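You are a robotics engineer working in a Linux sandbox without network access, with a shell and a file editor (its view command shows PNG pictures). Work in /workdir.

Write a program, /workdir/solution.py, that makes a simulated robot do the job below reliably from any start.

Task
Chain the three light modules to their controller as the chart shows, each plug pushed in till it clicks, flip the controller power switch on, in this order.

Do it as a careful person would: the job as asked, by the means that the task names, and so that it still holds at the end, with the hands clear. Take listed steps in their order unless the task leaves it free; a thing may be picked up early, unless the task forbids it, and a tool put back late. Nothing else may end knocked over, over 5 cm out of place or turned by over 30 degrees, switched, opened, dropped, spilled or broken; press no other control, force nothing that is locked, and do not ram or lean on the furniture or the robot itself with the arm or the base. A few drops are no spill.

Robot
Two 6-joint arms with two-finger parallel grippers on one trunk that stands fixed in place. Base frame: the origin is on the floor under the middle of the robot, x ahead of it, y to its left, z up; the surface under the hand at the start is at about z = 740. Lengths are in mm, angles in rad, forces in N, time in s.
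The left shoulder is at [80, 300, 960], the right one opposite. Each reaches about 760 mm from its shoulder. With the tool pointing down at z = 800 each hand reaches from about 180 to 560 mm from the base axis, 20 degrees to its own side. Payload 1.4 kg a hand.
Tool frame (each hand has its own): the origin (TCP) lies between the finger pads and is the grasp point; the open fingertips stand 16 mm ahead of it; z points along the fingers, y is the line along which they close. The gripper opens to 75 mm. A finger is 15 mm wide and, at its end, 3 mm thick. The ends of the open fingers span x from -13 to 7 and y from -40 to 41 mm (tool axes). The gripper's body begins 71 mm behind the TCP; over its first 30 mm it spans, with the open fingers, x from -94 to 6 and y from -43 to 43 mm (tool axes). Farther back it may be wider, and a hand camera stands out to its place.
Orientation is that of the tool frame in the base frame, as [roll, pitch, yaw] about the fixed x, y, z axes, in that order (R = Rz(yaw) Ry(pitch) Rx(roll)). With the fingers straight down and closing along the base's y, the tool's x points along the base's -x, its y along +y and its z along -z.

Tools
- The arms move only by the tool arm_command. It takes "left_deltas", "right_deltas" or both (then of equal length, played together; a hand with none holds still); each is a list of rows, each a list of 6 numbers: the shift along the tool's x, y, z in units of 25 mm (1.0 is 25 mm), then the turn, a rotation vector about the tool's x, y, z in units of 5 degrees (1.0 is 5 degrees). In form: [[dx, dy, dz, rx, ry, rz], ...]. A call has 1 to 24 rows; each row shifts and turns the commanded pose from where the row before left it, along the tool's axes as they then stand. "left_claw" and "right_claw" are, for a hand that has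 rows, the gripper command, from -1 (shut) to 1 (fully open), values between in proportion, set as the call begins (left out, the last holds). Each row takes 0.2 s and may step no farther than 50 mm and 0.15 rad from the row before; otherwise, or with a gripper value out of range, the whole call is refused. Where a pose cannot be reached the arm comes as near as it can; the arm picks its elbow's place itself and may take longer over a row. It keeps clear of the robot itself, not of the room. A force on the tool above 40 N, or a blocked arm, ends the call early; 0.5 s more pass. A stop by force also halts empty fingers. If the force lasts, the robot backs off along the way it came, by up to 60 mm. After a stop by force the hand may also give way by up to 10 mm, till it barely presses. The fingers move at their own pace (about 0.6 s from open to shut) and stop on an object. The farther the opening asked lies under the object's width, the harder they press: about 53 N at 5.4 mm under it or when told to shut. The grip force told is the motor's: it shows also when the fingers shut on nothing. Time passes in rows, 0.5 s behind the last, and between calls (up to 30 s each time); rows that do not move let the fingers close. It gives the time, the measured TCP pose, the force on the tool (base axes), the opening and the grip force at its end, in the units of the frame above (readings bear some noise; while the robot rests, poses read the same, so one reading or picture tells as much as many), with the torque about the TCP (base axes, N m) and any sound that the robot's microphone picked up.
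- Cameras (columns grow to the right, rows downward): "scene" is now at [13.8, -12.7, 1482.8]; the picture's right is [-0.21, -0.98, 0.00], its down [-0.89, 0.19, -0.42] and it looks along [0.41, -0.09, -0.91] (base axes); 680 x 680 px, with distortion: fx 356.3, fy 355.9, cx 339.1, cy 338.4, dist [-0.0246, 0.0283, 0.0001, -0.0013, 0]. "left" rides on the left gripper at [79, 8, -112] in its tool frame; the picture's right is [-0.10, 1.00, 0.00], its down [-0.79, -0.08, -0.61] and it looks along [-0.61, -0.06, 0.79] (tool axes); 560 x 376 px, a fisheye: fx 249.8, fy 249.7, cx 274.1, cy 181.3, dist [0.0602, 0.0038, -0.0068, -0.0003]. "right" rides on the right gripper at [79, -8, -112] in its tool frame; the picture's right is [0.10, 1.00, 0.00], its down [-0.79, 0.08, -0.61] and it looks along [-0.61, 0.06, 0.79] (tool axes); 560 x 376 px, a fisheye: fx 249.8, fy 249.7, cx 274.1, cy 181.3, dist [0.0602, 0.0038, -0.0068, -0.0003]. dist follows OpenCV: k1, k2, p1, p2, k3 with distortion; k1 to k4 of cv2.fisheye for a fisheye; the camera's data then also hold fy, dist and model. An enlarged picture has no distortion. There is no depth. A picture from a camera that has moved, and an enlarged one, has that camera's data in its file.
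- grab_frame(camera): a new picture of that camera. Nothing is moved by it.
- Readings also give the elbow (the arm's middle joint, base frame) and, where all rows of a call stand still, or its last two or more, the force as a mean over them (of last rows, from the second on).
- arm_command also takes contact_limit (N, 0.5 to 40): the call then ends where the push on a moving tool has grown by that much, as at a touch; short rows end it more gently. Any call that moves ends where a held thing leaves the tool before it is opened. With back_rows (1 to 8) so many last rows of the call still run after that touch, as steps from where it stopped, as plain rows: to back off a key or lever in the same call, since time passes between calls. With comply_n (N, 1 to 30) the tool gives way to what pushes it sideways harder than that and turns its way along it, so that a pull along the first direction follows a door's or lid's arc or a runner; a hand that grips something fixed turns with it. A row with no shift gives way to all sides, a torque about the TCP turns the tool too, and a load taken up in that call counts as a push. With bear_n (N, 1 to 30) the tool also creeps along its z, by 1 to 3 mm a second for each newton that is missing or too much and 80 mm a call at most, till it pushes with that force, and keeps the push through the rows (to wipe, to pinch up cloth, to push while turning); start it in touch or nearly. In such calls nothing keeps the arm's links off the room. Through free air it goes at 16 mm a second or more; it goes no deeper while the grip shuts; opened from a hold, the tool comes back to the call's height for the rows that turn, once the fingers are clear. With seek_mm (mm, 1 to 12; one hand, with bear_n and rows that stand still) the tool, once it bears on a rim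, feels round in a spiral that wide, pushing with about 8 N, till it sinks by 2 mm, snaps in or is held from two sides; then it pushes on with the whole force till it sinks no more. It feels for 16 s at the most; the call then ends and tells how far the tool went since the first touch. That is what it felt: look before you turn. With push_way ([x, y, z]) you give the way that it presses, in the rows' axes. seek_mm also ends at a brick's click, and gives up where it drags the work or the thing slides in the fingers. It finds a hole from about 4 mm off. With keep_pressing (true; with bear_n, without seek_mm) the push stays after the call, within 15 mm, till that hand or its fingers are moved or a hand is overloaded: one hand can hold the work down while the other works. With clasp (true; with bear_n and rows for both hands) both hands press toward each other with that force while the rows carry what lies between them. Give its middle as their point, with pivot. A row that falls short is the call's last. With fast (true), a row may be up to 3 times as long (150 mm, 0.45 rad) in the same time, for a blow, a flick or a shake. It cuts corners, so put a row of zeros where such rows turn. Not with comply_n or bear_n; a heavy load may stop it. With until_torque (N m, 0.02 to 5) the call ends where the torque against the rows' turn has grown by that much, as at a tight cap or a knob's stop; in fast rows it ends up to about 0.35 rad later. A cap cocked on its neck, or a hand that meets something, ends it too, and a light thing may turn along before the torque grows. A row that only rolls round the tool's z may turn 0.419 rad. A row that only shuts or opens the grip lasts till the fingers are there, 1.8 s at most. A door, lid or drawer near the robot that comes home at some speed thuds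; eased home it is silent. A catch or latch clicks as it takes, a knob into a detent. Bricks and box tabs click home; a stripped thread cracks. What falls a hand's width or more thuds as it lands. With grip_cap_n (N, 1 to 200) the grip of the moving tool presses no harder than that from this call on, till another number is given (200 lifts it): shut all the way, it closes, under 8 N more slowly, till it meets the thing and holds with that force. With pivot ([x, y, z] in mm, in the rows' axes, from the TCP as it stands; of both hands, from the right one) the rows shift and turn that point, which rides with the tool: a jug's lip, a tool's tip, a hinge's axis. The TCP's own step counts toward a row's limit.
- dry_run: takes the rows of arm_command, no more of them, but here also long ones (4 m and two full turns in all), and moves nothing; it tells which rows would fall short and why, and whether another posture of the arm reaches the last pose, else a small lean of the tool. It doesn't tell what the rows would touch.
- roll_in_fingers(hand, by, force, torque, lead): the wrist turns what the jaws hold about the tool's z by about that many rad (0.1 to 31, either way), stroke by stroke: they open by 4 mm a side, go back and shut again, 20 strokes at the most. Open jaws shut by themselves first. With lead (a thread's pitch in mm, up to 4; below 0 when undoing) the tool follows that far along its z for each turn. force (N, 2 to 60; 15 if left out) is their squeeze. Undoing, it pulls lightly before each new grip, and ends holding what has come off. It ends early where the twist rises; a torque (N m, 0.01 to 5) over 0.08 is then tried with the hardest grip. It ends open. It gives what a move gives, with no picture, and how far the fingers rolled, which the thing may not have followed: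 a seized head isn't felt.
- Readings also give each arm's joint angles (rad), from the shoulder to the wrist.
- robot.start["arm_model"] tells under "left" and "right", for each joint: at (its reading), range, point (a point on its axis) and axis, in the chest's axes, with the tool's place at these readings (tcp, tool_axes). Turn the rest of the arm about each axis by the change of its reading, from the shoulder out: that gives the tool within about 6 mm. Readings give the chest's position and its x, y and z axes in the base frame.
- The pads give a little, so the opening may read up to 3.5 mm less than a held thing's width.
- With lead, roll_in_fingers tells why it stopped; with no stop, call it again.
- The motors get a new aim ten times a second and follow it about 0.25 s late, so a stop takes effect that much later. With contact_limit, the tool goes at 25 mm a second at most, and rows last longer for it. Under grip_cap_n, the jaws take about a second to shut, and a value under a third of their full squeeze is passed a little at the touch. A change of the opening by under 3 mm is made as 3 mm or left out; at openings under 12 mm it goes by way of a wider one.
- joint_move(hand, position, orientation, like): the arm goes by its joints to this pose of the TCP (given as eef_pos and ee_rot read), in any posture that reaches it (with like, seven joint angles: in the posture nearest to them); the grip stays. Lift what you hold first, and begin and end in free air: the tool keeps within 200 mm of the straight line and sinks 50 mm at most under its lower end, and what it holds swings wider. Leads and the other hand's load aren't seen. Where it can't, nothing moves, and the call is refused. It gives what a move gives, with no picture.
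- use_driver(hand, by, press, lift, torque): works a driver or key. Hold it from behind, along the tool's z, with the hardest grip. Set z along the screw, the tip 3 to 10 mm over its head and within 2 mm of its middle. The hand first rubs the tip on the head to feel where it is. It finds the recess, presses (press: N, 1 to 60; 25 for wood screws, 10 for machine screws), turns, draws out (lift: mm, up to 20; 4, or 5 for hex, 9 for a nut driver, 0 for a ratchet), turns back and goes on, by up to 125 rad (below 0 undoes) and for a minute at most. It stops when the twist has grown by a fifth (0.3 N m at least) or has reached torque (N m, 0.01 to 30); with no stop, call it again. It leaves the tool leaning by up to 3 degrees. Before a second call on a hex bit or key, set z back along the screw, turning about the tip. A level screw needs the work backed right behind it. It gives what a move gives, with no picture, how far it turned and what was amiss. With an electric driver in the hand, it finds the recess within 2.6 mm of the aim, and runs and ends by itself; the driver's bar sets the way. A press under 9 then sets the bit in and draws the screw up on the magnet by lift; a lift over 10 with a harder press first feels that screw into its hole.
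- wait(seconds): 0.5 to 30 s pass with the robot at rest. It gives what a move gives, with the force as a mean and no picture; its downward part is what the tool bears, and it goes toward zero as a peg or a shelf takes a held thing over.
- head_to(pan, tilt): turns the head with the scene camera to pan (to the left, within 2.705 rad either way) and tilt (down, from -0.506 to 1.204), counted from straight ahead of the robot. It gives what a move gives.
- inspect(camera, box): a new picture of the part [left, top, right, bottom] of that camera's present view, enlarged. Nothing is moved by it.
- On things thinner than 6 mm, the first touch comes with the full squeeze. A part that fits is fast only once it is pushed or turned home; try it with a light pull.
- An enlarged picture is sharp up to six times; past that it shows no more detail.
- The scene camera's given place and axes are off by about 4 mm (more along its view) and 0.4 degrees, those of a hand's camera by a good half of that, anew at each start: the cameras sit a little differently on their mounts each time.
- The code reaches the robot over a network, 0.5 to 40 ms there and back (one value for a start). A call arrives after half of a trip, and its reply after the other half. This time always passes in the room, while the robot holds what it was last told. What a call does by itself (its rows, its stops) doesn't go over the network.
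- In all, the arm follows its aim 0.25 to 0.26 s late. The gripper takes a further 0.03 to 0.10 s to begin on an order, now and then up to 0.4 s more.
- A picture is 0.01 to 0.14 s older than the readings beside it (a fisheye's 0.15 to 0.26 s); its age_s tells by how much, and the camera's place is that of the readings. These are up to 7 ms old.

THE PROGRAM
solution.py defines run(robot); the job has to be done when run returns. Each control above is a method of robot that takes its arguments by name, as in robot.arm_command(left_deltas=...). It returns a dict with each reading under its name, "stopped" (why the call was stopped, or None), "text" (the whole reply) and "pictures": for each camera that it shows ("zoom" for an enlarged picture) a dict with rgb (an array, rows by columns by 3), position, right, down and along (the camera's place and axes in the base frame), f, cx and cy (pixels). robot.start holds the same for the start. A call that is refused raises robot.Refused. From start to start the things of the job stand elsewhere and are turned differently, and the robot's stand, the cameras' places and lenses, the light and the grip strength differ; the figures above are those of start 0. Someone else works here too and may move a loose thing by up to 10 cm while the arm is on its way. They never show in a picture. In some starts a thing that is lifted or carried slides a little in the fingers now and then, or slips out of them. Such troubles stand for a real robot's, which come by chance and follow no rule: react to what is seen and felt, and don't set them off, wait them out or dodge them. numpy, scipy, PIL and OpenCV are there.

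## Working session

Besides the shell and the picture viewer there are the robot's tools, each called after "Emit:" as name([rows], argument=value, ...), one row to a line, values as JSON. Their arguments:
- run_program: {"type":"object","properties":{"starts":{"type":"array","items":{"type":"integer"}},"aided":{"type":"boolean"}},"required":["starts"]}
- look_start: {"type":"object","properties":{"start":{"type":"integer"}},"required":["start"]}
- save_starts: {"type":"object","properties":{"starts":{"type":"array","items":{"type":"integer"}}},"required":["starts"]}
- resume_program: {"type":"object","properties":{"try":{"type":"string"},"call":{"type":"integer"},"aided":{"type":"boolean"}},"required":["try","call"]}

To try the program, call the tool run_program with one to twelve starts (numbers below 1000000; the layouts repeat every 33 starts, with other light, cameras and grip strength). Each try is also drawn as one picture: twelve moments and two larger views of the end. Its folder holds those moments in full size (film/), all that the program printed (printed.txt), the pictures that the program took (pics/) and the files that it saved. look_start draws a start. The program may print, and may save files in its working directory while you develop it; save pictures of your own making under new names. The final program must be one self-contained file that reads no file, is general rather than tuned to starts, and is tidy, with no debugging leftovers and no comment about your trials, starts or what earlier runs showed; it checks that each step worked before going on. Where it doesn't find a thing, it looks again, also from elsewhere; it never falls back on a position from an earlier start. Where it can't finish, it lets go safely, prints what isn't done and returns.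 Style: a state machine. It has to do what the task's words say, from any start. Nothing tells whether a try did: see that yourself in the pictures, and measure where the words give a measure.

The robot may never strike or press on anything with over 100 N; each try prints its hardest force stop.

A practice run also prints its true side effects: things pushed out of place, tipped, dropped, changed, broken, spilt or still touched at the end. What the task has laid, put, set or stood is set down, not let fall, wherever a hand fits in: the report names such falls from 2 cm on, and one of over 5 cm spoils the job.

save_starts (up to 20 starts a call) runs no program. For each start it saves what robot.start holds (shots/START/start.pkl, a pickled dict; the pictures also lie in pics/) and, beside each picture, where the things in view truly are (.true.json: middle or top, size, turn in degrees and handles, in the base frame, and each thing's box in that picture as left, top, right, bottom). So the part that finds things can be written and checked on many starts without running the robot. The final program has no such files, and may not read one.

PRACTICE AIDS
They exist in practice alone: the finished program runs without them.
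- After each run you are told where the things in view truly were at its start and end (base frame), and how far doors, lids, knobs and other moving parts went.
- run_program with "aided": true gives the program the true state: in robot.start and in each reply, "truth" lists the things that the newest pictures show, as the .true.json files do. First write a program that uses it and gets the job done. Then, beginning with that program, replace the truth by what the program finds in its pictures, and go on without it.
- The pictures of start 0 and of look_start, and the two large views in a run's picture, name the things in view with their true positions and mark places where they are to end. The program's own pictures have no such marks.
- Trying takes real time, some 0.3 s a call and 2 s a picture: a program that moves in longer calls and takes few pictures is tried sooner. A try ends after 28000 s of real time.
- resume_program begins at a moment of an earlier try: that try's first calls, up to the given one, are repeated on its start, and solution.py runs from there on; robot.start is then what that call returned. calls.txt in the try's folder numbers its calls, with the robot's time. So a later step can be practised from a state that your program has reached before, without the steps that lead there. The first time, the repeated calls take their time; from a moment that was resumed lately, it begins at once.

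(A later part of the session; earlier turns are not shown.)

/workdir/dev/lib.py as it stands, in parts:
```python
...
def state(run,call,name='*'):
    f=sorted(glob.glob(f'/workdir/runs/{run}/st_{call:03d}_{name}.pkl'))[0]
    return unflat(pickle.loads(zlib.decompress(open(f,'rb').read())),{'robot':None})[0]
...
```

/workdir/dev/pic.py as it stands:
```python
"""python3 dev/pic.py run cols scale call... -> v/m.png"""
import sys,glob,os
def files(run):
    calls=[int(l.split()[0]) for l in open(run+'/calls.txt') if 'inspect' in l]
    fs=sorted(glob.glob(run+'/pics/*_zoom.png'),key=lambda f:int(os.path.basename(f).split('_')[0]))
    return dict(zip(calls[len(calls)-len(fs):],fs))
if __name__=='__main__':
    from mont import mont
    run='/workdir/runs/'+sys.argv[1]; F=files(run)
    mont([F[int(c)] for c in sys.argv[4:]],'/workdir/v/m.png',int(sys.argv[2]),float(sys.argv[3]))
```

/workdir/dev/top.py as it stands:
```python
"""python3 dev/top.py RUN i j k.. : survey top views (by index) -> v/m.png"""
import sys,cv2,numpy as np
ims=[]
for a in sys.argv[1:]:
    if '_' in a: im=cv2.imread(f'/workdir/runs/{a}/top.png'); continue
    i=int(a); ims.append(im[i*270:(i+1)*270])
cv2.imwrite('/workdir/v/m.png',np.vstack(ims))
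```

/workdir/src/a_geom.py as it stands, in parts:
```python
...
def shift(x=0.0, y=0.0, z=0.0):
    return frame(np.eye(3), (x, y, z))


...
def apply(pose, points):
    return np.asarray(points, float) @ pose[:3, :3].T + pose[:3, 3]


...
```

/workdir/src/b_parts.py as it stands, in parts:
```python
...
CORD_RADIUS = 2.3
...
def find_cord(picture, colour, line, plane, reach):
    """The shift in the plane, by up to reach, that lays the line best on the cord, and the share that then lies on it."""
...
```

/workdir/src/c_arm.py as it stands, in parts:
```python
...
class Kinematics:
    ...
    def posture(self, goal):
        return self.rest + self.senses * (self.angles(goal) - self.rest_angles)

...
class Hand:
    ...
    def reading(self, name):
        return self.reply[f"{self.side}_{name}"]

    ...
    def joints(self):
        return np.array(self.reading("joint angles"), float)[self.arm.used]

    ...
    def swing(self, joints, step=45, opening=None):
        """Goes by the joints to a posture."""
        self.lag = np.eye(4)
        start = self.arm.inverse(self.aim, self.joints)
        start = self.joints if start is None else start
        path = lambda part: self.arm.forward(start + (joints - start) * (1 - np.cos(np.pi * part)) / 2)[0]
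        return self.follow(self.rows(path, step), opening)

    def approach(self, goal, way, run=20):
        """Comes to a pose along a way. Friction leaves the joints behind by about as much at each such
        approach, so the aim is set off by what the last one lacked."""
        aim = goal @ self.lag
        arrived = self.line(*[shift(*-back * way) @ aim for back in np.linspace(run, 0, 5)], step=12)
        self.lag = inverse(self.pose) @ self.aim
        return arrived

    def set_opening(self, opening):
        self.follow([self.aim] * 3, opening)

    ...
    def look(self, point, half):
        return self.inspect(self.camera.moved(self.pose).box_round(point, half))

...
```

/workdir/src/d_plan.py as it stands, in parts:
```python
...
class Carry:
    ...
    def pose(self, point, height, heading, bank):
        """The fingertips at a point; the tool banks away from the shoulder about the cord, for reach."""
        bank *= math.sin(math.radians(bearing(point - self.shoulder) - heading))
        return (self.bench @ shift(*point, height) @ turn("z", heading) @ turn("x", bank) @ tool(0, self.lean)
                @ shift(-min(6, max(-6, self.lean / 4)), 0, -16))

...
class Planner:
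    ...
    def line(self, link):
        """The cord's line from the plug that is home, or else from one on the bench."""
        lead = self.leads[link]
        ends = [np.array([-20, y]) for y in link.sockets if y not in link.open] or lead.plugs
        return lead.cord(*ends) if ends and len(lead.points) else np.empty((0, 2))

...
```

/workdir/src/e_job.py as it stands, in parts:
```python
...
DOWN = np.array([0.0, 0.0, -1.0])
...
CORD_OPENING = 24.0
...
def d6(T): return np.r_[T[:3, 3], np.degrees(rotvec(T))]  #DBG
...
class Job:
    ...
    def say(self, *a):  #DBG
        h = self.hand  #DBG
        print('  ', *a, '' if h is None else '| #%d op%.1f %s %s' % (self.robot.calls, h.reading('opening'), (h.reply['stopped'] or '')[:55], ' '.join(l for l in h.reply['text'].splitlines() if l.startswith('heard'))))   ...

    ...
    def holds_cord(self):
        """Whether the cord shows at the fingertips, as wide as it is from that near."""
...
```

View /workdir/runs/027_start2/top.png

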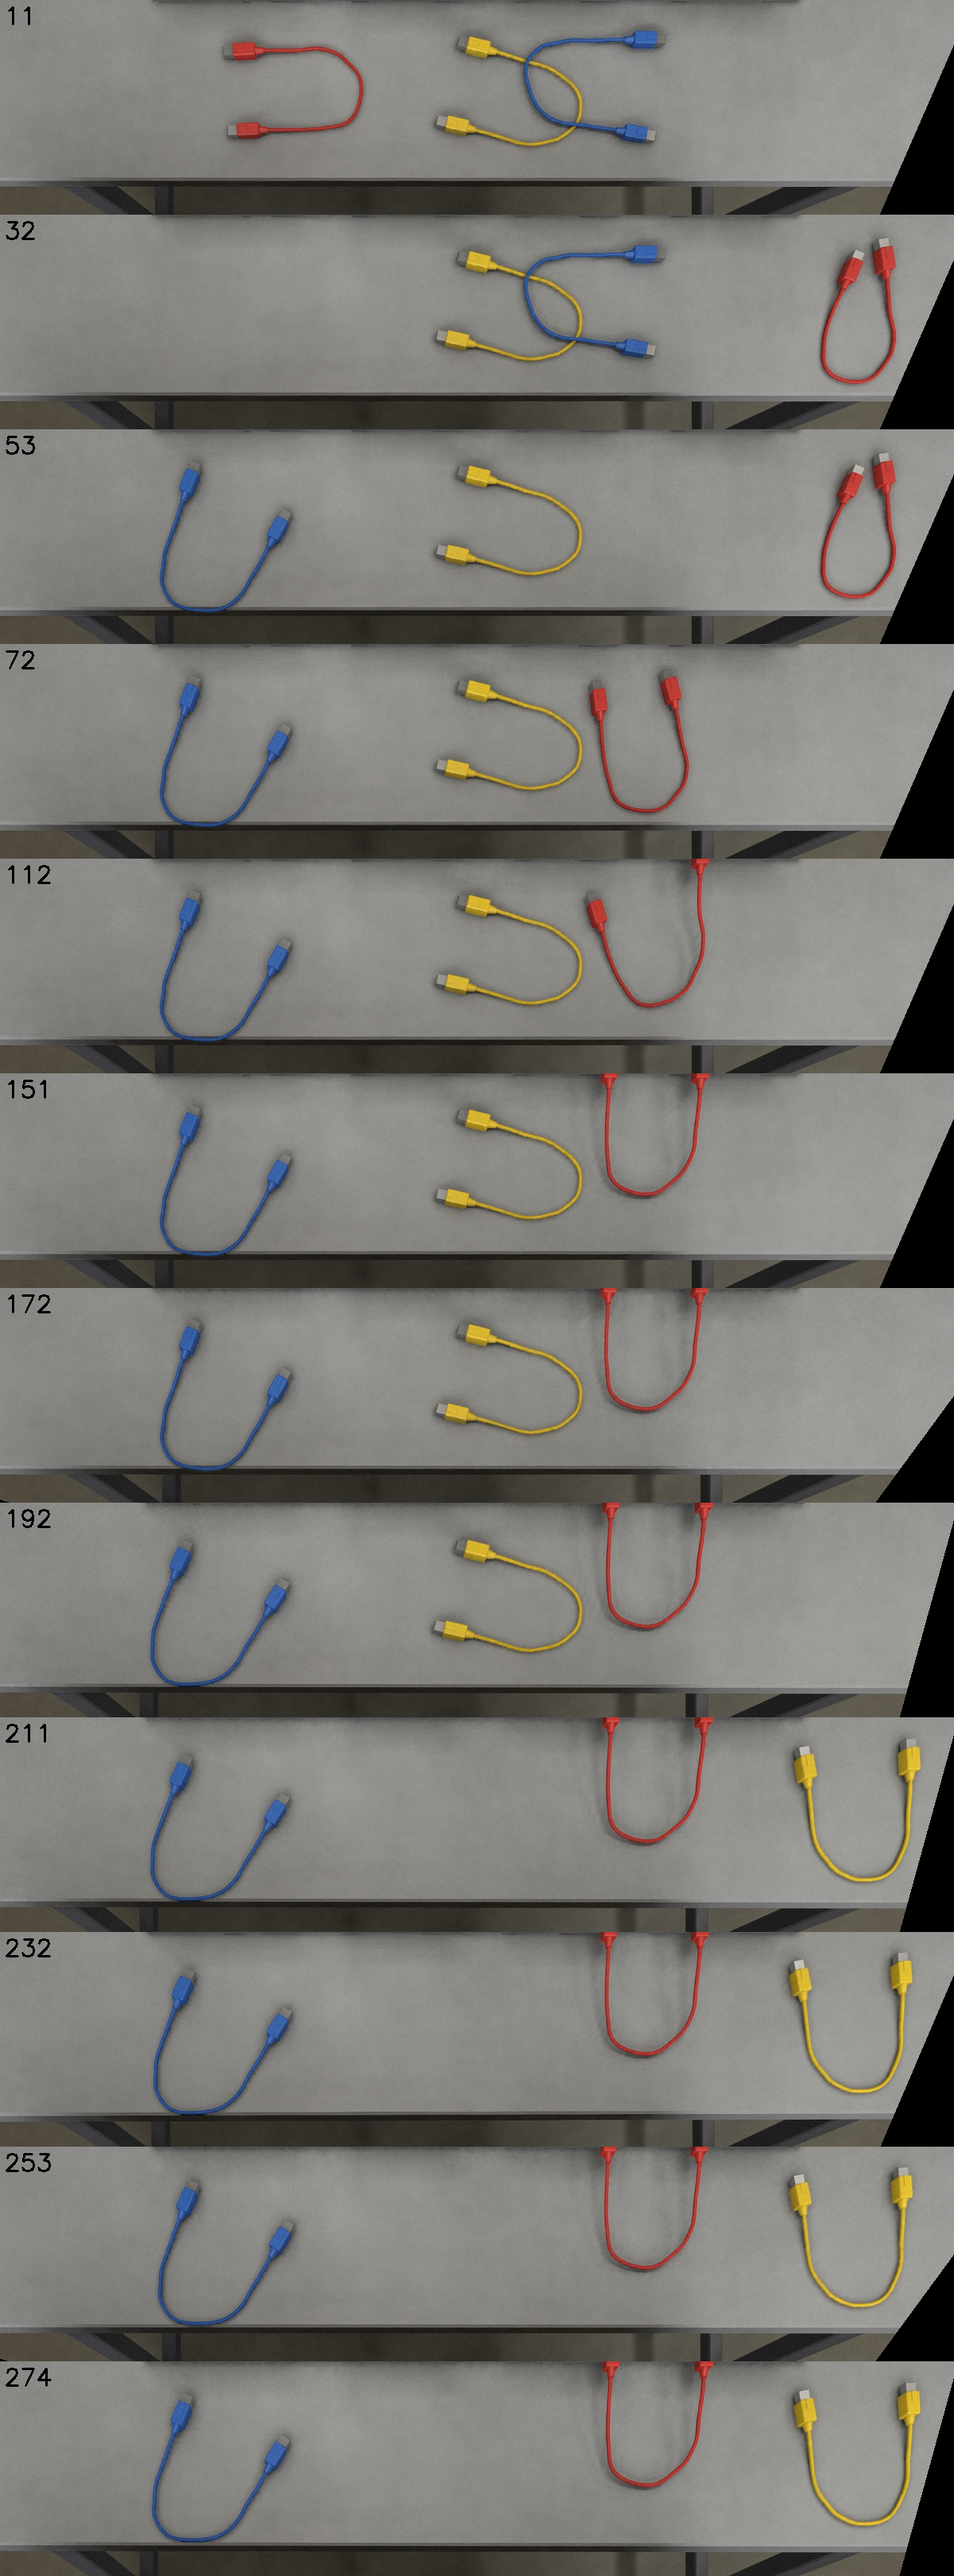

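View /workdir/v/m.png

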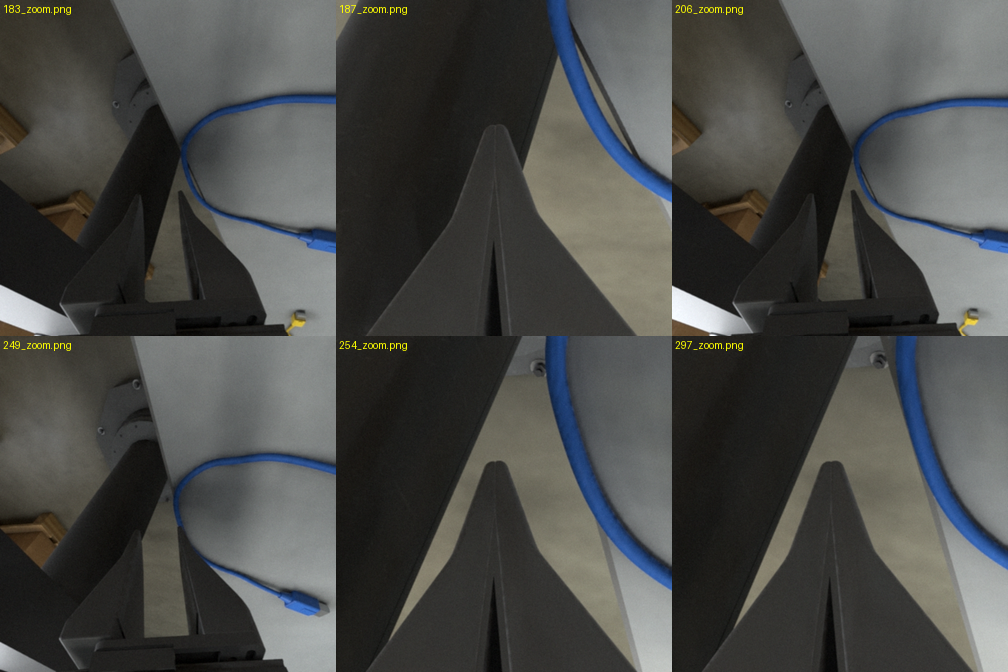

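```bash
cd /workdir; grep -v '^ *$' runs/027_start50/printed.txt | cut -c1-200 | grep -v '^   tip\|^   miss\|^   plug' | head -120
```

```text
ORIENT 0
SURVEY 8
   [('y', [[-149, -224, 80], [-47, -233, 82]]), ('b', [[-51, -430, -74], [-136, -455, -68]]), ('r', [[-180, -37, 84], [-81, -45, 84]])] []
   red right at [-145.1 -182.9] facing 85 hang 190 lean 12 bank 0 cost 28 -> [ -17. -615.] 0
   cord [-2.  1.] 1.0 down [-1.2  3.4  6.9] | #16 op2.9  
   cord gap 0.5 | #18 op2.9  
   cord gap 0.4 | #23 op2.9  
SURVEY 27
   [('y', [[-149, -225, 82], [-47, -233, 82]]), ('b', [[-50, -430, -74], [-136, -455, -68]]), ('r', [[-62, -567, -6], [-67, -657, 4]])] []
   yellow right at [-114.6 -370. ] facing 87 hang 190 lean 0 bank 25 cost 57 -> [-44.  -57.5] 30
   cord [ 2. -2.] 0.88 down [-0.2  1.   7.3] | #36 op2.6  
   cord gap 0.3 | #38 op2.6  
   cord gap 0.2 | #42 op2.6  
SURVEY 46
   [('y', [[-99, -41, 24], [-57, -115, 36]]), ('b', [[-41, -439, -84], [-132, -455, -80]]), ('r', [[-62, -567, -6], [-67, -657, 4]])] []
   yellow left to -115 
SURVEY 86
   [('y', [[-74, -9, 18]]), ('b', [[-41, -439, -84], [-132, -455, -80]]), ('r', [[-62, -567, -6], [-67, -657, 4]])] [-115]
   yellow left to 0 
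SURVEY 123
   [('b', [[-41, -439, -84], [-132, -455, -80]]), ('r', [[-62, -567, -6], [-67, -657, 4]])] [0, -115]
   blue right at [-108.8 -304.3] facing -69 hang 190 lean 12 bank 25 cost 7 -> [ -17. -260.] 0
   cord [-4. -3.] 0.99 down [1.1 0.4 6.8] | #132 op3.1  
   cord gap 0.7 | #134 op2.7  
   cord gap 0.8 | #138 op2.6  
SURVEY 142
   [('b', [[-43, -242, -14], [-67, -327, -10]]), ('r', [[-62, -567, -6], [-67, -657, 4]])] [0, -115]
   blue right to -205 
SURVEY 183
   [('b', [[-64, -326, -22]]), ('r', [[-62, -567, -6], [-67, -657, 4]])] [0, -115, -205]
   blue right to -315 
SURVEY 217
   [('r', [[-62, -567, -6], [-67, -657, 4]])] [0, -115, -205, -315]
   red right at [-207.  -605.5] facing -1 hang 190 lean 12 bank 25 cost 7 -> [ -17. -460.] 0
   cord [ 6. -7.] 0.88 down [1.3 2.8 2.1] | #226 op0.0  
   cord gap 4.2 | #228 op0.0  
pinch: the fingers missed the cord
RECOVER 228
ORIENT 231
SURVEY 237
   [('r', [[-61, -567, -6], [-61, -657, 2]])] [0, -115, -205, -315]
   red right at [-205.  -604.7] facing 0 hang 190 lean 12 bank 25 cost 7 -> [ -17. -460.] 0
   cord [ 5. -5.] 0.91 down [2.1 2.6 3.4] | #245 op0.0  
   cord gap 4.4 | #247 op0.0  
pinch: the fingers missed the cord
RECOVER 247
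ORIENT 250
SURVEY 256
   [('r', [[-61, -567, -8], [-60, -658, 0]])] [0, -115, -205, -315]
   red right at [-205.  -604.4] facing 1 hang 190 lean 0 bank 0 cost 5 -> [ -17. -460.] 0
   cord [ 5. -9.] 0.73 down [0.8 2.7 0.8] | #264 op3.2  
   cord gap 0.4 | #266 op3.2  
   cord gap 0.5 | #270 op3.2  
SURVEY 274
   [('r', [[-55, -402, 0], [-56, -505, 2]])] [0, -115, -205, -315]
   red right to -405 
SURVEY 317
   [('r', [[-53, -506, -6]])] [0, -115, -205, -315, -405]
   red right to -515 
SURVEY 357
   [] [0, -115, -205, -315, -405, -515]
SWITCH 361
   rocker 20 [10.2 -3.5 -9.4  2.  -1.4 -0.6] 1.0 | #364 op0.0  
   rocker 20 [ 9.1 -4.6 -9.4  2.  -1.  -0.6] 1.0 | #366 op0.0  
   touch | #367 op0.0  
   press 10 | #368 op0.0  heard: click
```

```bash
cd /workdir/dev; cat lib.py; cat > /tmp/a.py <<'E'
exec(open('lib.py').read())
job,st=state('027_start2',179)
print(job.hand.reply['text'][:900]); print(job.hand.joints.round(2), job.hand.arm.low, job.hand.arm.high)
for run,c in (('027_start2',159),('027_start2',219),('027_start2',261),('027_start50',228),('027_start50',266)):
    job,st=state(run,c); print(run,c,job.hand.joints.round(2).tolist(), job.plan.heading, job.plan.lean, job.hand.reading('force'), d6(job.hand.lag))
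E
python3 /tmp/a.py
```

```text
import glob,pickle,time,json,sys,os
for f in sorted(glob.glob('/workdir/src/[a-z]_*.py')): exec(compile(open(f).read(),f,'exec'))
np.set_printoptions(precision=1,suppress=True,linewidth=200)
def load(path):
    d=json.load(open(path[:-4]+'.json')); d['rgb']=cv2.imread(path)[...,::-1].copy(); return Picture(d)
exec(open('/workdir/dev/tail.py').read())
from pic import files
def state(run,call,name='*'):
    f=sorted(glob.glob(f'/workdir/runs/{run}/st_{call:03d}_{name}.pkl'))[0]
    return unflat(pickle.loads(zlib.decompress(open(f,'rb').read())),{'robot':None})[0]
def pic(run,call): return load(files('/workdir/runs/'+run)[call])Traceback (most recent call last):
  File "/tmp/a.py", line 1, in <module>
    exec(open('lib.py').read())
    ~~~~^^^^^^^^^^^^^^^^^^^^^^^
  File "<string>", line 7, in <module>
ModuleNotFoundError: No module named 'pic'
```

```bash
cd /workdir/dev; cat > a.py <<'E'
exec(open('lib.py').read())
job=state('027_start2',179)
print(job.hand.reply['text'][:900]); print(job.hand.joints.round(2).tolist(), job.hand.arm.low.tolist(), job.hand.arm.high.tolist())
for run,c in (('027_start2',159),('027_start2',219),('027_start2',261),('027_start50',228),('027_start50',266)):
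    job=state(run,c); print(run,c,job.hand.joints.round(2).tolist(), job.plan.heading, job.plan.lean, job.hand.reading('force'), d6(job.hand.lag))
E
python3 a.py
```

```text
clock: 259.6
left_eef_pos: [283.7, 231.9, 772.7]
left_ee_rot: [-2.924, 0.267, 1.29]
left_force: [-0.6, 0.5, 0.3]
left_wrist_torque: [-0.03, 0.01, 0.01]
left_opening: 0.0
left_grip_force: 41.3
left_joint angles: [0.293, 0.394, 0.0, 2.274, 0.696, 1.309, -1.62]
left_elbow: [175.9, 264.9, 1204.2]
right_eef_pos: [182.7, -542.6, 921.5]
right_ee_rot: [-3.141, -0.002, 2.037]
right_force: [-0.7, 0.1, 0.4]
right_wrist_torque: [0.01, 0.01, 0.0]
right_opening: 34.0
right_grip_force: 0.1
right_joint angles: [-1.103, 0.192, 0.0, 1.848, 1.101, 1.571, 0.002]
right_elbow: [92.0, -363.1, 1219.0]
left joints allow a turn about the tool's z of: [0.349, -3.84]
chest position: [-0.0, -0.1, 960.1]
chest axes: [[1.0, 0.0, 0.0], [0.0, 1.0, 0.0], [0.0, 0.0, 1.0]]
head pan, tilt: [-0.298, 1.002]
stopped in row 4 (left hand): the held thing left the tool; the commanded pose is now the measured one
[0.29, 0.39, 2.27, 0.7, 1.31, -1.62] [-2.58309, -1.53589, 0.52, -1.53589, 0.03491, -2.05949] [3.01942, 2.05949, 3.05433, 1.53589, 3.10669, 2.05949]
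027_start2 159 [0.29, 0.29, 2.24, 0.82, 1.3, -1.61] 251.33343054982737 12 [0.1, 0.1, -2.6] [-0.3 -1.   5.1  0.5 -0.5  0.3]
027_start2 219 [0.33, 0.31, 2.26, 0.73, 1.31, -1.38] 261.8719933550238 12 [0.7, 1.0, -2.5] [-0.1 -1.1  4.2  0.4 -0.1  0.3]
027_start2 261 [0.3, 0.29, 2.24, 0.78, 1.31, -1.42] 261.3195577466142 12 [-1.3, 0.1, -1.7] [-0.1 -1.2  3.8  0.5 -0.2  0.4]
027_start50 228 [-0.52, 0.43, 2.05, 0.76, 1.84, 1.08] 268.26938206130797 12 [1.3, 0.2, -1.0] [ 1.  -3.9  6.1  0.5 -0.   0.1]
027_start50 266 [-0.6, 0.53, 1.94, 0.86, 1.68, 0.95] 271.54683688131854 0 [0.5, 0.1, -2.7] [ 0.1 -3.2  6.6  0.8 -0.2  0.4]
```

```bash
cd /workdir; cat > dev/x30.py <<'E'
def experiment(job):
    self=job
    hand, carry = self.hand, self.plan
    hold, colour = carry.hold, carry.link.colour
    hand.swing(hand.arm.posture(shift(z=110) @ carry.grasp), opening=CORD_OPENING)
    hand.approach(shift(z=40) @ carry.grasp, DOWN)
    plane = self.bench @ shift(z=CORD_RADIUS)
    move, share = find_cord(hand.look(apply(plane, [*hold.point, 0]), 110), colour, hold.line, plane, 35)
    hand.look(apply(plane, [*hold.point, 0]), 300)
    grasp = shift(*plane[:3, :2] @ move) @ carry.grasp
    print(move, share, d6(hand.lag))
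    for z in (10, 0, -6, -12, -18, -24, -30):
        hand.line(shift(z=z) @ grasp @ hand.lag, step=8)
        self.say(z, hand.pose[:3,3]-grasp[:3,3], hand.reading('force'))
        hand.look(apply(hand.pose, [0, 0, 14]), 30)
    hand.set_opening(12); self.say('12', hand.pose[:3,3]-grasp[:3,3], hand.reading('force')); hand.look(apply(hand.pose, [0, 0, 14]), 30)
    hand.set_opening(0); self.say('0', hand.pose[:3,3]-grasp[:3,3], hand.reading('force')); hand.look(apply(hand.pose, [0, 0, 14]), 30)
    hand.line(shift(z=45) @ grasp, step=10); self.holds_cord()
E
./mk resume 027_start2 151 dev/x30.py
```

```text
runs/027_start2/st_151_PINCH.pkl
1371 solution.py
```

Emit:
resume_program(try="027_start2", call=151, aided=true)

```text
start 2: the program ran to its end; ended at 233 s after 25 calls; force stops 0; side effects: none; picture: runs/028_start2/film.png
truly, at the start (base frame, mm): yellow patch lead middle [373.0, -218.0, 743.0]; yellow plug middle [346.0, -113.0, 747.0], turned -13.0 degrees; yellow plug middle [445.0, -140.0, 747.0], turned -14.0 degrees; blue patch lead middle [404.0, -253.0, 746.0]; blue plug middle [454.0, -352.0, 747.0], turned 179.0 degrees; blue plug middle [336.0, -339.0, 747.0], turned 170.0 degrees; red patch lead middle [394.0, 57.0, 743.0]; red plug middle [339.0, 148.0, 747.0], turned 3.0 degrees; red plug middle [439.0, 153.0, 747.0], turned 3.0 degrees; controller power switch middle [555.0, 170.0, 819.0], turned to -7.0 degrees (shut -7.0, open 7.0); wiring chart middle [788.0, -101.0, 873.0], turned -95.0 degrees
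truly, at the end (base frame, mm): yellow patch lead middle [373.0, -218.0, 743.0]; yellow plug middle [346.0, -113.0, 747.0], turned -13.0 degrees; yellow plug middle [445.0, -140.0, 747.0], turned -14.0 degrees; blue patch lead middle [329.0, 205.0, 744.0]; blue plug middle [442.0, 219.0, 747.0], turned -111.0 degrees; blue plug middle [381.0, 108.0, 747.0], turned -119.0 degrees; red patch lead middle [401.0, -350.0, 761.0]; red plug middle [492.0, -295.0, 776.0], turned -90.0 degrees; red plug middle [492.0, -405.0, 776.0], turned -90.0 degrees; controller power switch middle [555.0, 170.0, 819.0], turned to -7.0 degrees (shut -7.0, open 7.0)
truly, parts that move: controller power switch turns from -7 (shut) to 7 (open) degrees: -7 at the start, -7 to -7 on the way, -7 at the end
```

```bash
cd /workdir; grep -v '^ *$' runs/028_start2/printed.txt | cut -c1-200; cd dev; python3 -c "
from pic import files
F=files('/workdir/runs/028_start2'); print(sorted(F)[-14:])"
```

```text
[12. -4.] 0.99529356 [-0.4 -0.8  5.   0.7 -0.5  0.4]
   10 [-5.2  1.7  7.7] [-2.1, 0.4, 0.8] | #157 op23.9  
   0 [-2.6  0.9 -1.8] [-1.4, 0.8, 1.2] | #159 op23.9  
   -6 [-1.9  0.6 -5.8] [-1.6, 0.3, 4.3] | #161 op23.8  
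   -12 [-1.8  0.6 -6.6] [-2.4, 0.8, 8.1] | #163 op23.6  
   -18 [-1.   0.9 -7.3] [-2.9, 0.1, 14.2] | #165 op23.6  
   -24 [-0.6  0.6 -8.4] [-1.6, 0.8, 20.6] | #167 op23.5  
   -30 [-0.4  0.5 -9.2] [-1.6, 0.3, 23.4] | #169 op23.4  
   12 [  4.  -2. -10.] [-0.7, 0.8, 21.9] | #171 op12.2  
   0 [ 3.6 -1.9 -9.9] [-1.5, 0.9, 22.2] | #173 op0.0  
   cord gap 6.2 | #176 op0.0  
[151, 155, 156, 158, 160, 162, 164, 166, 168, 170, 172, 174, 176]
```

```bash
cd /workdir/dev; python3 pic.py 028_start2 4 0.55 156 158 160 162 164 168 170 172 174 176
```

```text
(no output)
```

View /workdir/v/m.png

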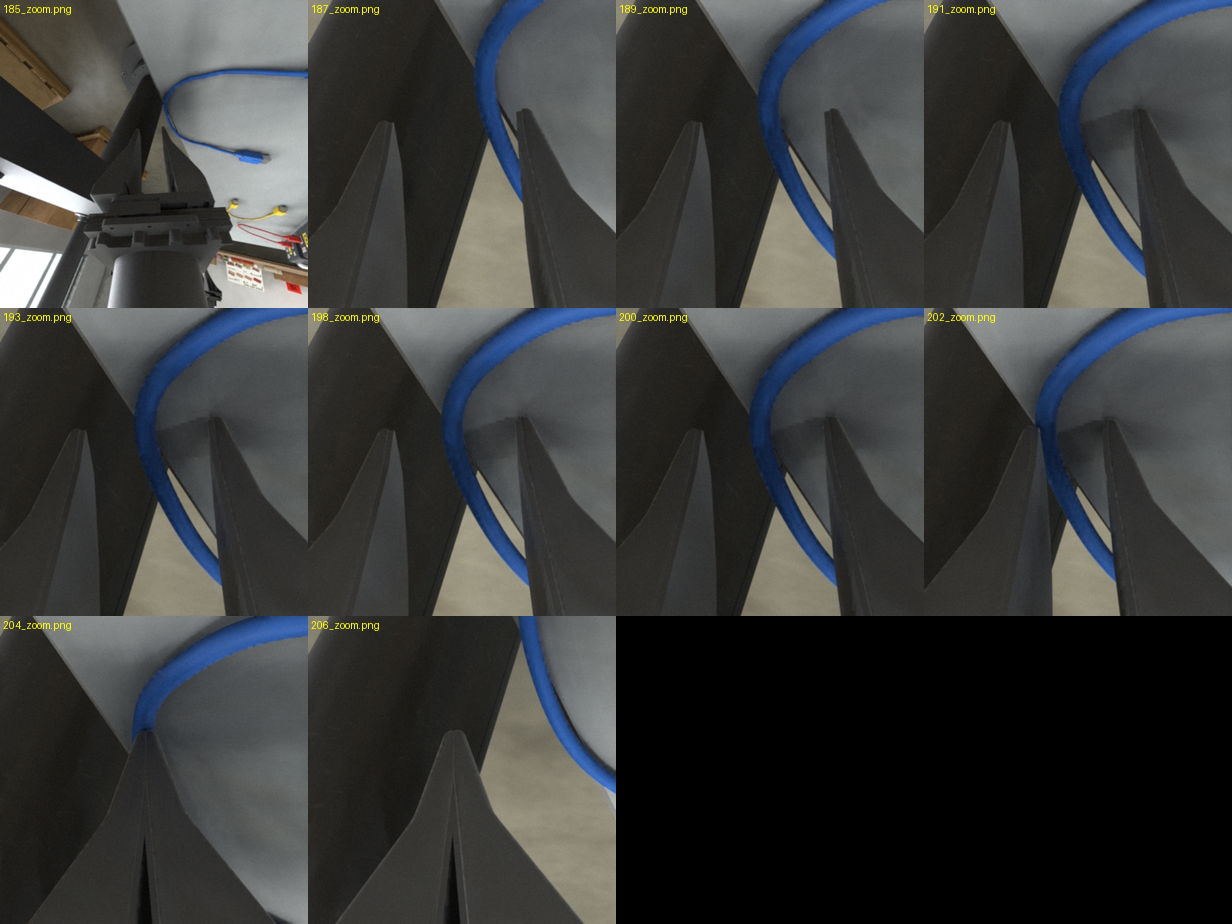

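```bash
cd /workdir; for f in runs/02[0-7]*/printed.txt; do grep -H -A3 ' at \[' $f | grep -A3 'at \[-2[01-9][0-9]' | grep -v 'cord gap' | grep 'at \[-2\|cord \[\|pinch:' | sed 's#runs/##; s#/printed.txt##' | cut -c1-150; done
```

```text
020_start0:   yellow right at [-209.2 -699.2] facing -29 hang 205 lean 12 bank 60 cost 40 -> [-25.  -57.5] 0
020_start0-   cord [ 3. -1.] 0.91 down [ 0.4 -1.1  0.5] | #241 op2.9  
020_start19:   red right at [-211.  -696.1] facing -1 hang 190 lean 0 bank 0 cost 5 -> [ -25. -460.] 0
020_start19-   cord [-1. 10.] 0.95 down [-0.2  1.1  0.8] | #225 op2.7  
026_start0:   yellow right at [-212.  -714.3] facing -2 hang 190 lean 0 bank 25 cost 57 -> [-43.  -57.5] 30
026_start0-   cord [ 6. -5.] 0.91 down [-1.4 -0.4 -0.8] | #240 op2.7  
026_start13:   yellow right at [-210.1 -296.7] facing 46 hang 190 lean 0 bank 45 cost 38 -> [-25.  -57.5] 0
026_start13-   cord [-2. 12.] 0.71 down [ 0.8 -0.  -3.7] | #37 op2.9  
026_start13:   red right at [-211.  -687.5] facing 0 hang 190 lean 12 bank 0 cost 0 -> [ -25. -460.] 0
026_start13-   cord [ 7. -3.] 0.99 down [-1.3 -0.4 -8.5] | #254 op3.1  
026_start2:   red right at [-216. -722.] facing 1 hang 190 lean 12 bank 25 cost 7 -> [ -25. -460.] 0
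026_start2-   cord [5. 9.] 0.97 down [ 0.9 -0.6  9.4] | #201 op13.8  
026_start26:   yellow left at [-218.    79.5] facing 0 hang 190 lean 12 bank 0 cost 7 -> [-25.  -57.5] 0
026_start26-   cord [1. 2.] 0.91 down [-0.3 -0.8 -4.4] | #242 op10.8 stopped in row 1 (left hand): the force on the tool pas 
026_start26:   yellow left at [-220.   80.] facing -2 hang 190 lean 12 bank 0 cost 15 -> [-25.  -57.5] 0
026_start26-   cord [2. 2.] 0.91 down [-0.6 -1.1 -4.1] | #268 op3.1  
026_start4:   red right at [-221.6 -662.2] facing 50 hang 205 lean 12 bank 0 cost 44 -> [ -25. -460.] 0
026_start4-   cord [12. -4.] 0.9 down [-0.8 -0.  -6.3] | #162 op3.1  
026_start8:   yellow right at [-215.9 -658.9] facing 6 hang 190 lean 12 bank 25 cost 52 -> [-43.  -57.5] 30
026_start8-   cord [7. 4.] 1.0 down [ 0.4 -0.4  2.3] | #248 op3.1  
027_start2:   red right at [-210.  -730.5] facing 3 hang 190 lean 12 bank 25 cost 7 -> [ -17. -460.] 0
027_start2-   cord [ 6. 10.] 0.78 down [1.1 1.6 6.9] | #58 op2.8  
027_start2:   blue left at [-224.6  119.1] facing -18 hang 190 lean 12 bank 0 cost 34 -> [-17.  85.] 0
027_start2-   cord [12. -4.] 1.0 down [2.  1.  6.1] | #157 op0.0  
027_start2-pinch: the fingers missed the cord
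027_start2:   blue left at [-224.2  119.2] facing -19 hang 190 lean 12 bank 0 cost 32 -> [-17.  85.] 0
027_start2-   cord [12. -6.] 1.0 down [1.8 0.9 5.1] | #178 op2.2  
027_start2-pinch: the fingers missed the cord
027_start2:   blue left at [-228.7  125. ] facing -8 hang 190 lean 12 bank 60 cost 83 -> [ -17. -235.] 0
027_start2-   cord [  4. -11.] 0.68 down [-0.5  2.7 -3. ] | #217 op0.0  
027_start2-pinch: the fingers missed the cord
027_start2:   blue left at [-227.6  121.3] facing -9 hang 190 lean 12 bank 60 cost 79 -> [ -17. -235.] 0
027_start2-   cord [  5. -12.] 0.78 down [ 0.3  0.6 -1.6] | #238 op0.0  
027_start2-pinch: the fingers missed the cord
027_start2:   blue left at [-221.8  116.9] facing -8 hang 190 lean 12 bank 60 cost 56 -> [ -17. -235.] 0
027_start2-   cord [10. -7.] 0.99 down [1.8 1.7 5.4] | #259 op0.0  
027_start2-pinch: the fingers missed the cord
027_start2:   blue left at [-224.1  124.4] facing -11 hang 190 lean 12 bank 60 cost 65 -> [ -17. -235.] 0
027_start2-   cord [  4. -11.] 0.76 down [-0.7  1.1 -2.5] | #280 op0.0  
027_start2-pinch: the fingers missed the cord
027_start50:   red right at [-207.  -605.5] facing -1 hang 190 lean 12 bank 25 cost 7 -> [ -17. -460.] 0
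027_start50-   cord [ 6. -7.] 0.88 down [1.3 2.8 2.1] | #226 op0.0  
027_start50-pinch: the fingers missed the cord
027_start50:   red right at [-205.  -604.7] facing 0 hang 190 lean 12 bank 25 cost 7 -> [ -17. -460.] 0
027_start50-   cord [ 5. -5.] 0.91 down [2.1 2.6 3.4] | #245 op0.0  
027_start50-pinch: the fingers missed the cord
027_start50:   red right at [-205.  -604.4] facing 1 hang 190 lean 0 bank 0 cost 5 -> [ -17. -460.] 0
027_start50-   cord [ 5. -9.] 0.73 down [0.8 2.7 0.8] | #264 op3.2  
027_start54:   blue right at [-217.4 -507.3] facing -8 hang 190 lean 12 bank 25 cost 13 -> [ -17. -260.] 0
027_start54-   cord [ 0. 12.] 0.85 down [-1.6 -0.8 -8.2] | #163 op3.0  
027_start54:   red right at [-207.  -693.3] facing 0 hang 190 lean 12 bank 25 cost 7 -> [ -17. -460.] 0
027_start54-   cord [6. 4.] 1.0 down [ 1.6 -4.2 -8.8] | #294 op2.9  
027_start65:   blue right at [-211.9 -490.3] facing -5 hang 190 lean 12 bank 25 cost 7 -> [ -17. -260.] 0
027_start65-   cord [-7. -1.] 0.95 down [-1.3 -1.4 -5.1] | #172 op2.8  
```

```bash
cd /workdir; grep -v '^ *$' runs/027_start64/printed.txt | cut -c1-170 | awk '/left to 0/,/SWITCH/' | head -70; echo; grep -v '^ *$' runs/027_start65/printed.txt | cut -c1-170 | awk '/left to 0/,/SURVEY/' | head -30
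```

```text
   yellow left to 0 
   plug [-20.9  20.7  13.1   3.4  -5.1  -0.7] 0.96 0.90 0.54 0.59 | #303 op34.3  
   plug [-16.2   0.3  -2.8   3.6   0.9  -3.2] 0.98 0.90 0.58 0.48 | #312 op34.0  
   miss [-2.9  3.6 -0.7] 0.95 | #314 op34.0  
   tip [-26.8  -1.6   9.1  -3.4  -1.7   4.5] 0.90 0.52 H [-12.2  -1.5   9.9  -0.    0.5] | #319 op15.2  
   tip [-1.4 -2.7 -1.8  0.3  0.7 -1.5] 0.89 0.93 H  | #322 op15.2  
   tip [-2.1 -1.9  1.7 -0.4  0.1 -0.6] 0.89 0.92 H  | #325 op15.2  
   tip [-3.6 -0.  -0.4 -0.3 -0.3 -0.2] 0.89 0.94 H  | #328 op15.2  
   tip [ 2.6 -0.1 -1.7  0.5  0.3  0.1] 0.89 0.94 H  | #331 op15.2  
   tip [-4.   2.1 -0.7  0.3  0.4 -0.2] 0.88 0.94 H  | #334 op15.0  
   tip [-3.6 -1.3  1.9 -0.2 -0.2 -0.1] 0.88 0.92 H  | #337 op15.0  
   tip [-5.8 -0.4 -0.8 -0.   0.3 -0. ] 0.89 0.93 H  | #340 op15.0  
   tip [ 1.5 -0.1 -2.5  0.3  0.4 -0.1] 0.88 0.94 H  | #343 op15.0  
   tip [-2.7  1.5 -1.4  0.2  0.1 -0.2] 0.89 0.84 H  | #346 op15.0  
   tip [-4.  -2.2  2.2  0.1 -0.3 -0.2] 0.89 0.92 H  | #349 op15.0  
   tip [-2.6  2.6 -0.6 -0.1 -0.2  0.8] 0.89 0.94 H  | #352 op15.0  
   tip [-4.2  1.5  0.1  0.3  0.2 -0.2] 0.89 0.94 H  | #355 op15.0  
align: the plug did not find its socket
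RECOVER 355
ORIENT 358
SURVEY 364
   [('y', [[-43, -25, -6], [-40, -124, -6]])] [-205, -315, -405, -515]
   yellow right to -115 
   plug [-15.4   2.1  -2.6   3.8   0.9  -3.1] 0.96 0.89 0.57 0.50 | #372 op34.0  
   plug [-22.7  19.9  12.7   4.2  -4.5  -0.3] 0.95 0.90 0.54 0.41 | #380 op34.3  
   miss [0.8 0.5 0.6] 0.98 | #382 op34.3  
   tip [-19.  -18.9  -7.6  -1.9   4.3   4.2] 0.99 0.47 H [-8.9 -0.8 10.6 -0.6 -0.6] | #387 op15.2  
   tip [-5.3 -1.2 -2.4 -0.9  0.6 -3.5] 0.99 0.88 H  | #390 op15.2  
   tip [-4.2  1.2 -1.4 -0.3  0.1 -0.6] 1.00 0.90 H  | #393 op15.2  
   tip [-4.9  1.1  0.5  0.  -0.1  0.2] 1.00 0.88 H  | #396 op15.2  
   tip [ 2.   0.2  0.1 -0.2 -0.   0.5] 1.00 0.87 H  | #399 op15.2  
   tip [ 8.3 -0.1 -0.   0.9 -0.3 -0.4] 0.99 0.80 H [-8.4 -0.9 10.9 -0.5 -0.2] | #402 op15.2  
   tip [ 9.7 -0.1  0.1  0.9  0.  -0.7] 1.00 0.84 H [-8.4 -1.  10.7 -0.4 -0.3] | #405 op15.2  
   tip [11.3 -0.2  0.   1.4 -0.  -0.5] 0.99 0.85 H [-8.5 -1.  10.4  0.4 -0.5] | #408 op15.2 stopped in row 11 (right hand): the arm was blocked; th 
   tip [14.4  0.4  0.5  1.9  1.7  1.8] 0.85 0.76 H [-8.5 -1.  11.1  1.3 -2.4] | #411 op15.4 stopped in row 10 (right hand): the arm was blocked; th heard: snap
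SURVEY 414
   [('y', [[-41, -23, -4]])] [-115, -205, -315, -405, -515]
   yellow left to 0 
   plug [-15.3   2.1  -2.7   3.6   0.9  -3.5] 0.98 0.91 0.63 0.48 | #424 op34.0  
   miss [-4.9  3.5 -0.6] 0.98 | #426 op34.0  
   miss [-1.3  0.6 -0.6] 0.96 | #428 op33.8  
   tip [-19.6   0.3   0.9  -3.9  -6.2   1. ] 0.97 0.46 H [-10.2  -1.6   9.8  -0.1  -0.2] | #433 op15.0  
   tip [-10.2  -6.6  -3.3   0.4   5.9   1.1] 0.97 0.92 H  | #436 op15.0  
   tip [-8.8  1.8  4.  -0.4  0.1  0. ] 0.98 0.92 H  | #439 op15.0  
   tip [-5.3 -0.9 -3.5 -0.   0.6  0. ] 0.99 0.92 H  | #442 op15.0  
   tip [-3.7 -1.6  4.5 -0.1 -0.4 -0.2] 0.99 0.91 H  | #445 op15.0  
   tip [-4.1 -0.2 -0.5  0.1 -0.3 -0.3] 0.99 0.92 H  | #448 op15.0  
   tip [ 1.5  0.8 -2.5  0.5  0.8  0. ] 0.99 0.92 H  | #451 op15.0  
   tip [-3.4  0.6 -0.6 -0.2 -0.1  0.2] 0.99 0.93 H  | #454 op15.0  
   tip [ 0.6  2.5 -3.3  0.4  0.9  0.2] 0.97 0.93 H  | #457 op15.0  
   tip [-4.1  0.3 -0.3  0.1  0.3  0.2] 1.00 0.93 H  | #460 op15.0  
   tip [ 2.6  0.1 -0.1  0.6  0.6 -0.2] 0.99 0.92 H  | #463 op15.0  
   tip [ 8.6 -0.2 -0.2  0.3  0.2  0.1] 1.00 0.92 H [-9.9 -1.6  9.6 -0.1 -0.2] | #466 op15.0  
   tip [13.9 -0.1 -0.1 -0.  -0.9  0.1] 1.00 0.91 H [-9.9 -1.6  9.4 -0.2 -0.2] | #469 op15.0  heard: snap
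SURVEY 472
   [] [0, -115, -205, -315, -405, -515]
SWITCH 476

   yellow left to 0 
   plug [-3.7  5.   1.   2.7  1.   0.2] 0.99 0.92 0.66 0.40 | #119 op34.4  
   miss [-1.8  3.4  1. ] 1.0 | #121 op34.4  
   tip [-29.4  -5.5   5.6  -3.3  -1.4   0.5] 0.96 0.87 H [-10.7   0.9  12.    0.4   0.1] | #126 op15.1  
   tip [-12.6  -1.4  -0.5  -0.2  -0.   -0.1] 0.96 0.93 H  | #129 op15.1  
   tip [-2.5  1.7  0.   0.2 -0.2  0.2] 0.98 0.94 H  | #132 op15.1  
   tip [-2.2 -1.1  1.7  0.2 -0.1  0.2] 0.97 0.92 H  | #135 op15.1  
   tip [-5.  -0.1  1.6  0.2  0.  -0.2] 0.97 0.93 H  | #138 op15.1  
   tip [-4.4  0.3 -1.5  0.   0.1 -0.1] 0.98 0.94 H  | #141 op15.1  
   tip [-3.8  0.9  0.1  0.1  0.1  0.2] 1.00 0.94 H  | #144 op15.1  
   tip [ 2.  -0.1 -1.9  0.2  0.5 -0.1] 0.99 0.94 H  | #147 op15.1  
   tip [-1.4 -0.1  1.3  0.   0.1 -0.1] 0.99 0.93 H  | #150 op15.1  
   tip [ 2.8  0.1 -0.1  0.1  0.1 -0.1] 0.98 0.94 H  | #153 op15.1  
   tip [ 8.8 -0.  -0.1 -0.8  0.  -0.3] 0.97 0.94 H [-11.2   0.5  11.7  -0.    0.2] | #156 op15.1  
   tip [13.8  0.1 -0.1 -0.7 -0.6 -0.1] 0.96 0.93 H [-10.9   0.4  11.8  -0.1   0.2] | #159 op15.1  heard: snap
SURVEY 162
```

```bash
cd /workdir; grep -B8 -A8 'latch up' runs/027_start54/printed.txt | cut -c1-170; grep -H 'stopped in\|force on' runs/027*/printed.txt runs/026*/printed.txt | grep -v blocked | cut -c1-220
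```

```text
   blue right at [-217.4 -507.3] facing -8 hang 190 lean 12 bank 25 cost 13 -> [ -17. -260.] 0
   cord [ 0. 12.] 0.85 down [-1.6 -0.8 -8.2] | #163 op3.0  
   cord gap 0.8 | #165 op2.3  
   cord gap 0.9 | #169 op2.3  
SURVEY 173
   [('b', [[-59, -210, 0], [-44, -299, 6]]), ('r', [[-64, -661, -12], [-66, -738, 6]])] [0, -115]
   blue right to -315 
   plug [ 6.5 -3.2 -1.1  0.6  2.8 -2.7] 0.89 0.95 0.61 0.68 | #183 op34.3  
pick: the plug does not lie latch up
RECOVER 183
ORIENT 185
SURVEY 191
   [('b', [[-59, -210, 0], [-44, -299, 6]]), ('r', [[-64, -661, -12], [-65, -738, 6]])] [0, -115]
   blue right at [-195.9 -267.9] facing -175 hang 190 lean 12 bank 25 cost 7 -> [ -17. -260.] 0
   cord [  4. -10.] 0.89 down [-1.1  1.5 -5.6] | #199 op3.0  
   cord gap 0.4 | #201 op3.0  
   cord gap 0.6 | #206 op2.6  
runs/027_start54/printed.txt:   tip [13.  -0.3  0.1  0.7 -0.7  0.2] 0.99 0.84 H [-6.2  2.2 10.  -0.2  3.2] | #89 op15.1 stopped in row 8 (right hand): the force on the tool pa heard: snap
runs/027_start65/printed.txt:   press 18 | #389 op0.0 stopped in row 7 (left hand): the force on the tool pas heard: click
runs/026_start0/printed.txt:   press 10 | #337 op0.0 stopped in row 8 (left hand): the force on the tool pas heard: click
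runs/026_start26/printed.txt:   tip [13.2  0.4  0.1  1.2 -0.4 -0.2] 0.97 0.83 H [-8.2  0.7 11.2 -0.4 -0.3] | #132 op15.2 stopped in row 9 (right hand): the force on the tool pa heard: snap
runs/026_start26/printed.txt:   cord [1. 2.] 0.91 down [-0.3 -0.8 -4.4] | #242 op10.8 stopped in row 1 (left hand): the force on the tool pas 
runs/026_start8/printed.txt:   press 18 | #360 op10.1 stopped in row 8 (left hand): the force on the tool pas heard: click
```

```bash
cd /workdir; grep -v '^ *$' runs/027_start54/printed.txt | grep -v '   tip\|   miss\|cord gap' | cut -c1-150 | head -60; cd dev; python3 pic.py 027_start54 3 0.6 181 183 216 218; python3 -c "
from pic import files
print(sorted(files('/workdir/runs/027_start54'))[85:125])"
```

```text
ORIENT 0
SURVEY 8
   [('y', [[-108, -228, 76], [-27, -228, 86]]), ('b', [[-109, -435, -92], [-176, -463, -66]]), ('r', [[-138, -10, 76], [-40, -33, 76]])] []
   red right at [-124.6 -159.7] facing 76 hang 190 lean 12 bank 25 cost 7 -> [ -17. -685.] 0
   cord [10. -5.] 0.91 down [ 0.4  1.5 -5.9] | #16 op2.9  
SURVEY 27
   [('y', [[-108, -228, 76], [-27, -228, 86]]), ('b', [[-109, -435, -92], [-176, -463, -66]]), ('r', [[-64, -661, -12], [-66, -738, 6]])] []
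   yellow right at [ -83.9 -369. ] facing 91 hang 190 lean 24 bank 25 cost 82 -> [-44.  -57.5] 30
   cord [8. 3.] 0.91 down [ 3.6 -0.2 -2.3] | #36 op2.1  
SURVEY 46
   [('y', [[-103, -37, 22], [-66, -104, 38]]), ('b', [[-187, -454, 142]]), ('r', [[-64, -661, -12], [-66, -738, 6]])] []
   yellow right to -115 
   plug [-4.8 -1.  11.8  2.  -0.8 -2.5] 0.99 0.91 0.65 0.50 | #55 op34.2  
   plug [ 3.8 -5.  -0.5  2.3  2.9 -0.2] 0.95 0.89 0.56 0.66 | #63 op33.9  
SURVEY 92
   [('y', [[-80, -7, 20]]), ('b', [[-187, -454, 142]]), ('r', [[-64, -661, -12], [-66, -738, 6]])] [-115]
   yellow left to 0 
   plug [-4.  -0.8 11.9  2.3 -1.  -2. ] 0.99 0.91 0.61 0.38 | #102 op34.2  
SURVEY 133
   [('b', [[-187, -454, 142]]), ('r', [[-64, -661, -12], [-65, -738, 6]])] [0, -115]
   blue right at [-181.7 -320.1] facing -80 hang 205 lean 12 bank 25 cost 30 -> [ -17. -510.] 0
   cord [6. 1.] 1.0 down [ 1.9  0.3 -4.6] | #142 op3.1  
SURVEY 152
   [('b', [[-72, -464, -6], [-76, -556, 6]]), ('r', [[-64, -661, -12], [-66, -738, 6]])] [0, -115]
   blue right at [-217.4 -507.3] facing -8 hang 190 lean 12 bank 25 cost 13 -> [ -17. -260.] 0
   cord [ 0. 12.] 0.85 down [-1.6 -0.8 -8.2] | #163 op3.0  
SURVEY 173
   [('b', [[-59, -210, 0], [-44, -299, 6]]), ('r', [[-64, -661, -12], [-66, -738, 6]])] [0, -115]
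   blue right to -315 
   plug [ 6.5 -3.2 -1.1  0.6  2.8 -2.7] 0.89 0.95 0.61 0.68 | #183 op34.3  
pick: the plug does not lie latch up
RECOVER 183
ORIENT 185
SURVEY 191
   [('b', [[-59, -210, 0], [-44, -299, 6]]), ('r', [[-64, -661, -12], [-65, -738, 6]])] [0, -115]
   blue right at [-195.9 -267.9] facing -175 hang 190 lean 12 bank 25 cost 7 -> [ -17. -260.] 0
   cord [  4. -10.] 0.89 down [-1.1  1.5 -5.6] | #199 op3.0  
SURVEY 210
   [('b', [[-62, -188, 6], [-49, -303, 6]]), ('r', [[-64, -661, -12], [-65, -738, 6]])] [0, -115]
   blue right to -315 
   plug [ 7.2 -4.7 -0.6  0.7  3.   0. ] 0.96 0.90 0.55 0.71 | #220 op33.5  
   plug [ 5.5 -1.1 -1.6  1.5  3.2 -0.7] 0.96 0.90 0.56 0.71 | #226 op33.5  
SURVEY 251
   [('b', [[-61, -189, 14]]), ('r', [[-64, -661, -12], [-65, -738, 6]])] [0, -115, -315]
   blue right to -205 
   plug [ 6.  -4.8 -0.8  1.1  3.2 -1.3] 0.92 0.86 0.57 0.72 | #260 op34.1  
SURVEY 285
   [('r', [[-64, -661, -12], [-65, -738, 6]])] [0, -115, -205, -315]
   red right at [-207.  -693.3] facing 0 hang 190 lean 12 bank 25 cost 7 -> [ -17. -460.] 0
   cord [6. 4.] 1.0 down [ 1.6 -4.2 -8.8] | #294 op2.9  
SURVEY 304
   [('r', [[-60, -402, 2], [-57, -517, 0]])] [0, -115, -205, -315]
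   red right to -515 
   plug [ 5.   4.3 -2.2  2.   3.2 -1.2] 0.95 0.89 0.57 0.72 | #313 op33.8  
   plug [ 5.1  7.6 -1.6  2.8  3.   0.7] 0.96 0.90 0.57 0.73 | #319 op33.8  
SURVEY 346
   [('r', [[-58, -402, 10]])] [0, -115, -205, -315, -515]
   red right to -405 
   plug [ 5.7  4.4 -1.9  2.5  3.  -0.6] 0.95 0.90 0.58 0.73 | #355 op34.1  
SURVEY 380
[193, 194, 197, 201, 203, 206, 213, 214, 215, 218, 220, 224, 226, 228, 232, 233, 235, 236, 238, 239, 241, 242, 244, 245, 247, 248, 253, 254, 255, 258, 260, 262, 266, 267, 269, 270, 272, 273, 275, 276]Traceback (most recent call last):
  File "/workdir/dev/pic.py", line 10, in <module>
    mont([F[int(c)] for c in sys.argv[4:]],'/workdir/v/m.png',int(sys.argv[2]),float(sys.argv[3]))
          ~^^^^^^^^
KeyError: 216
```

```bash
cd /workdir/dev; python3 top.py 027_start54 0 1 2 5 6 7
```

```text
(no output)
```

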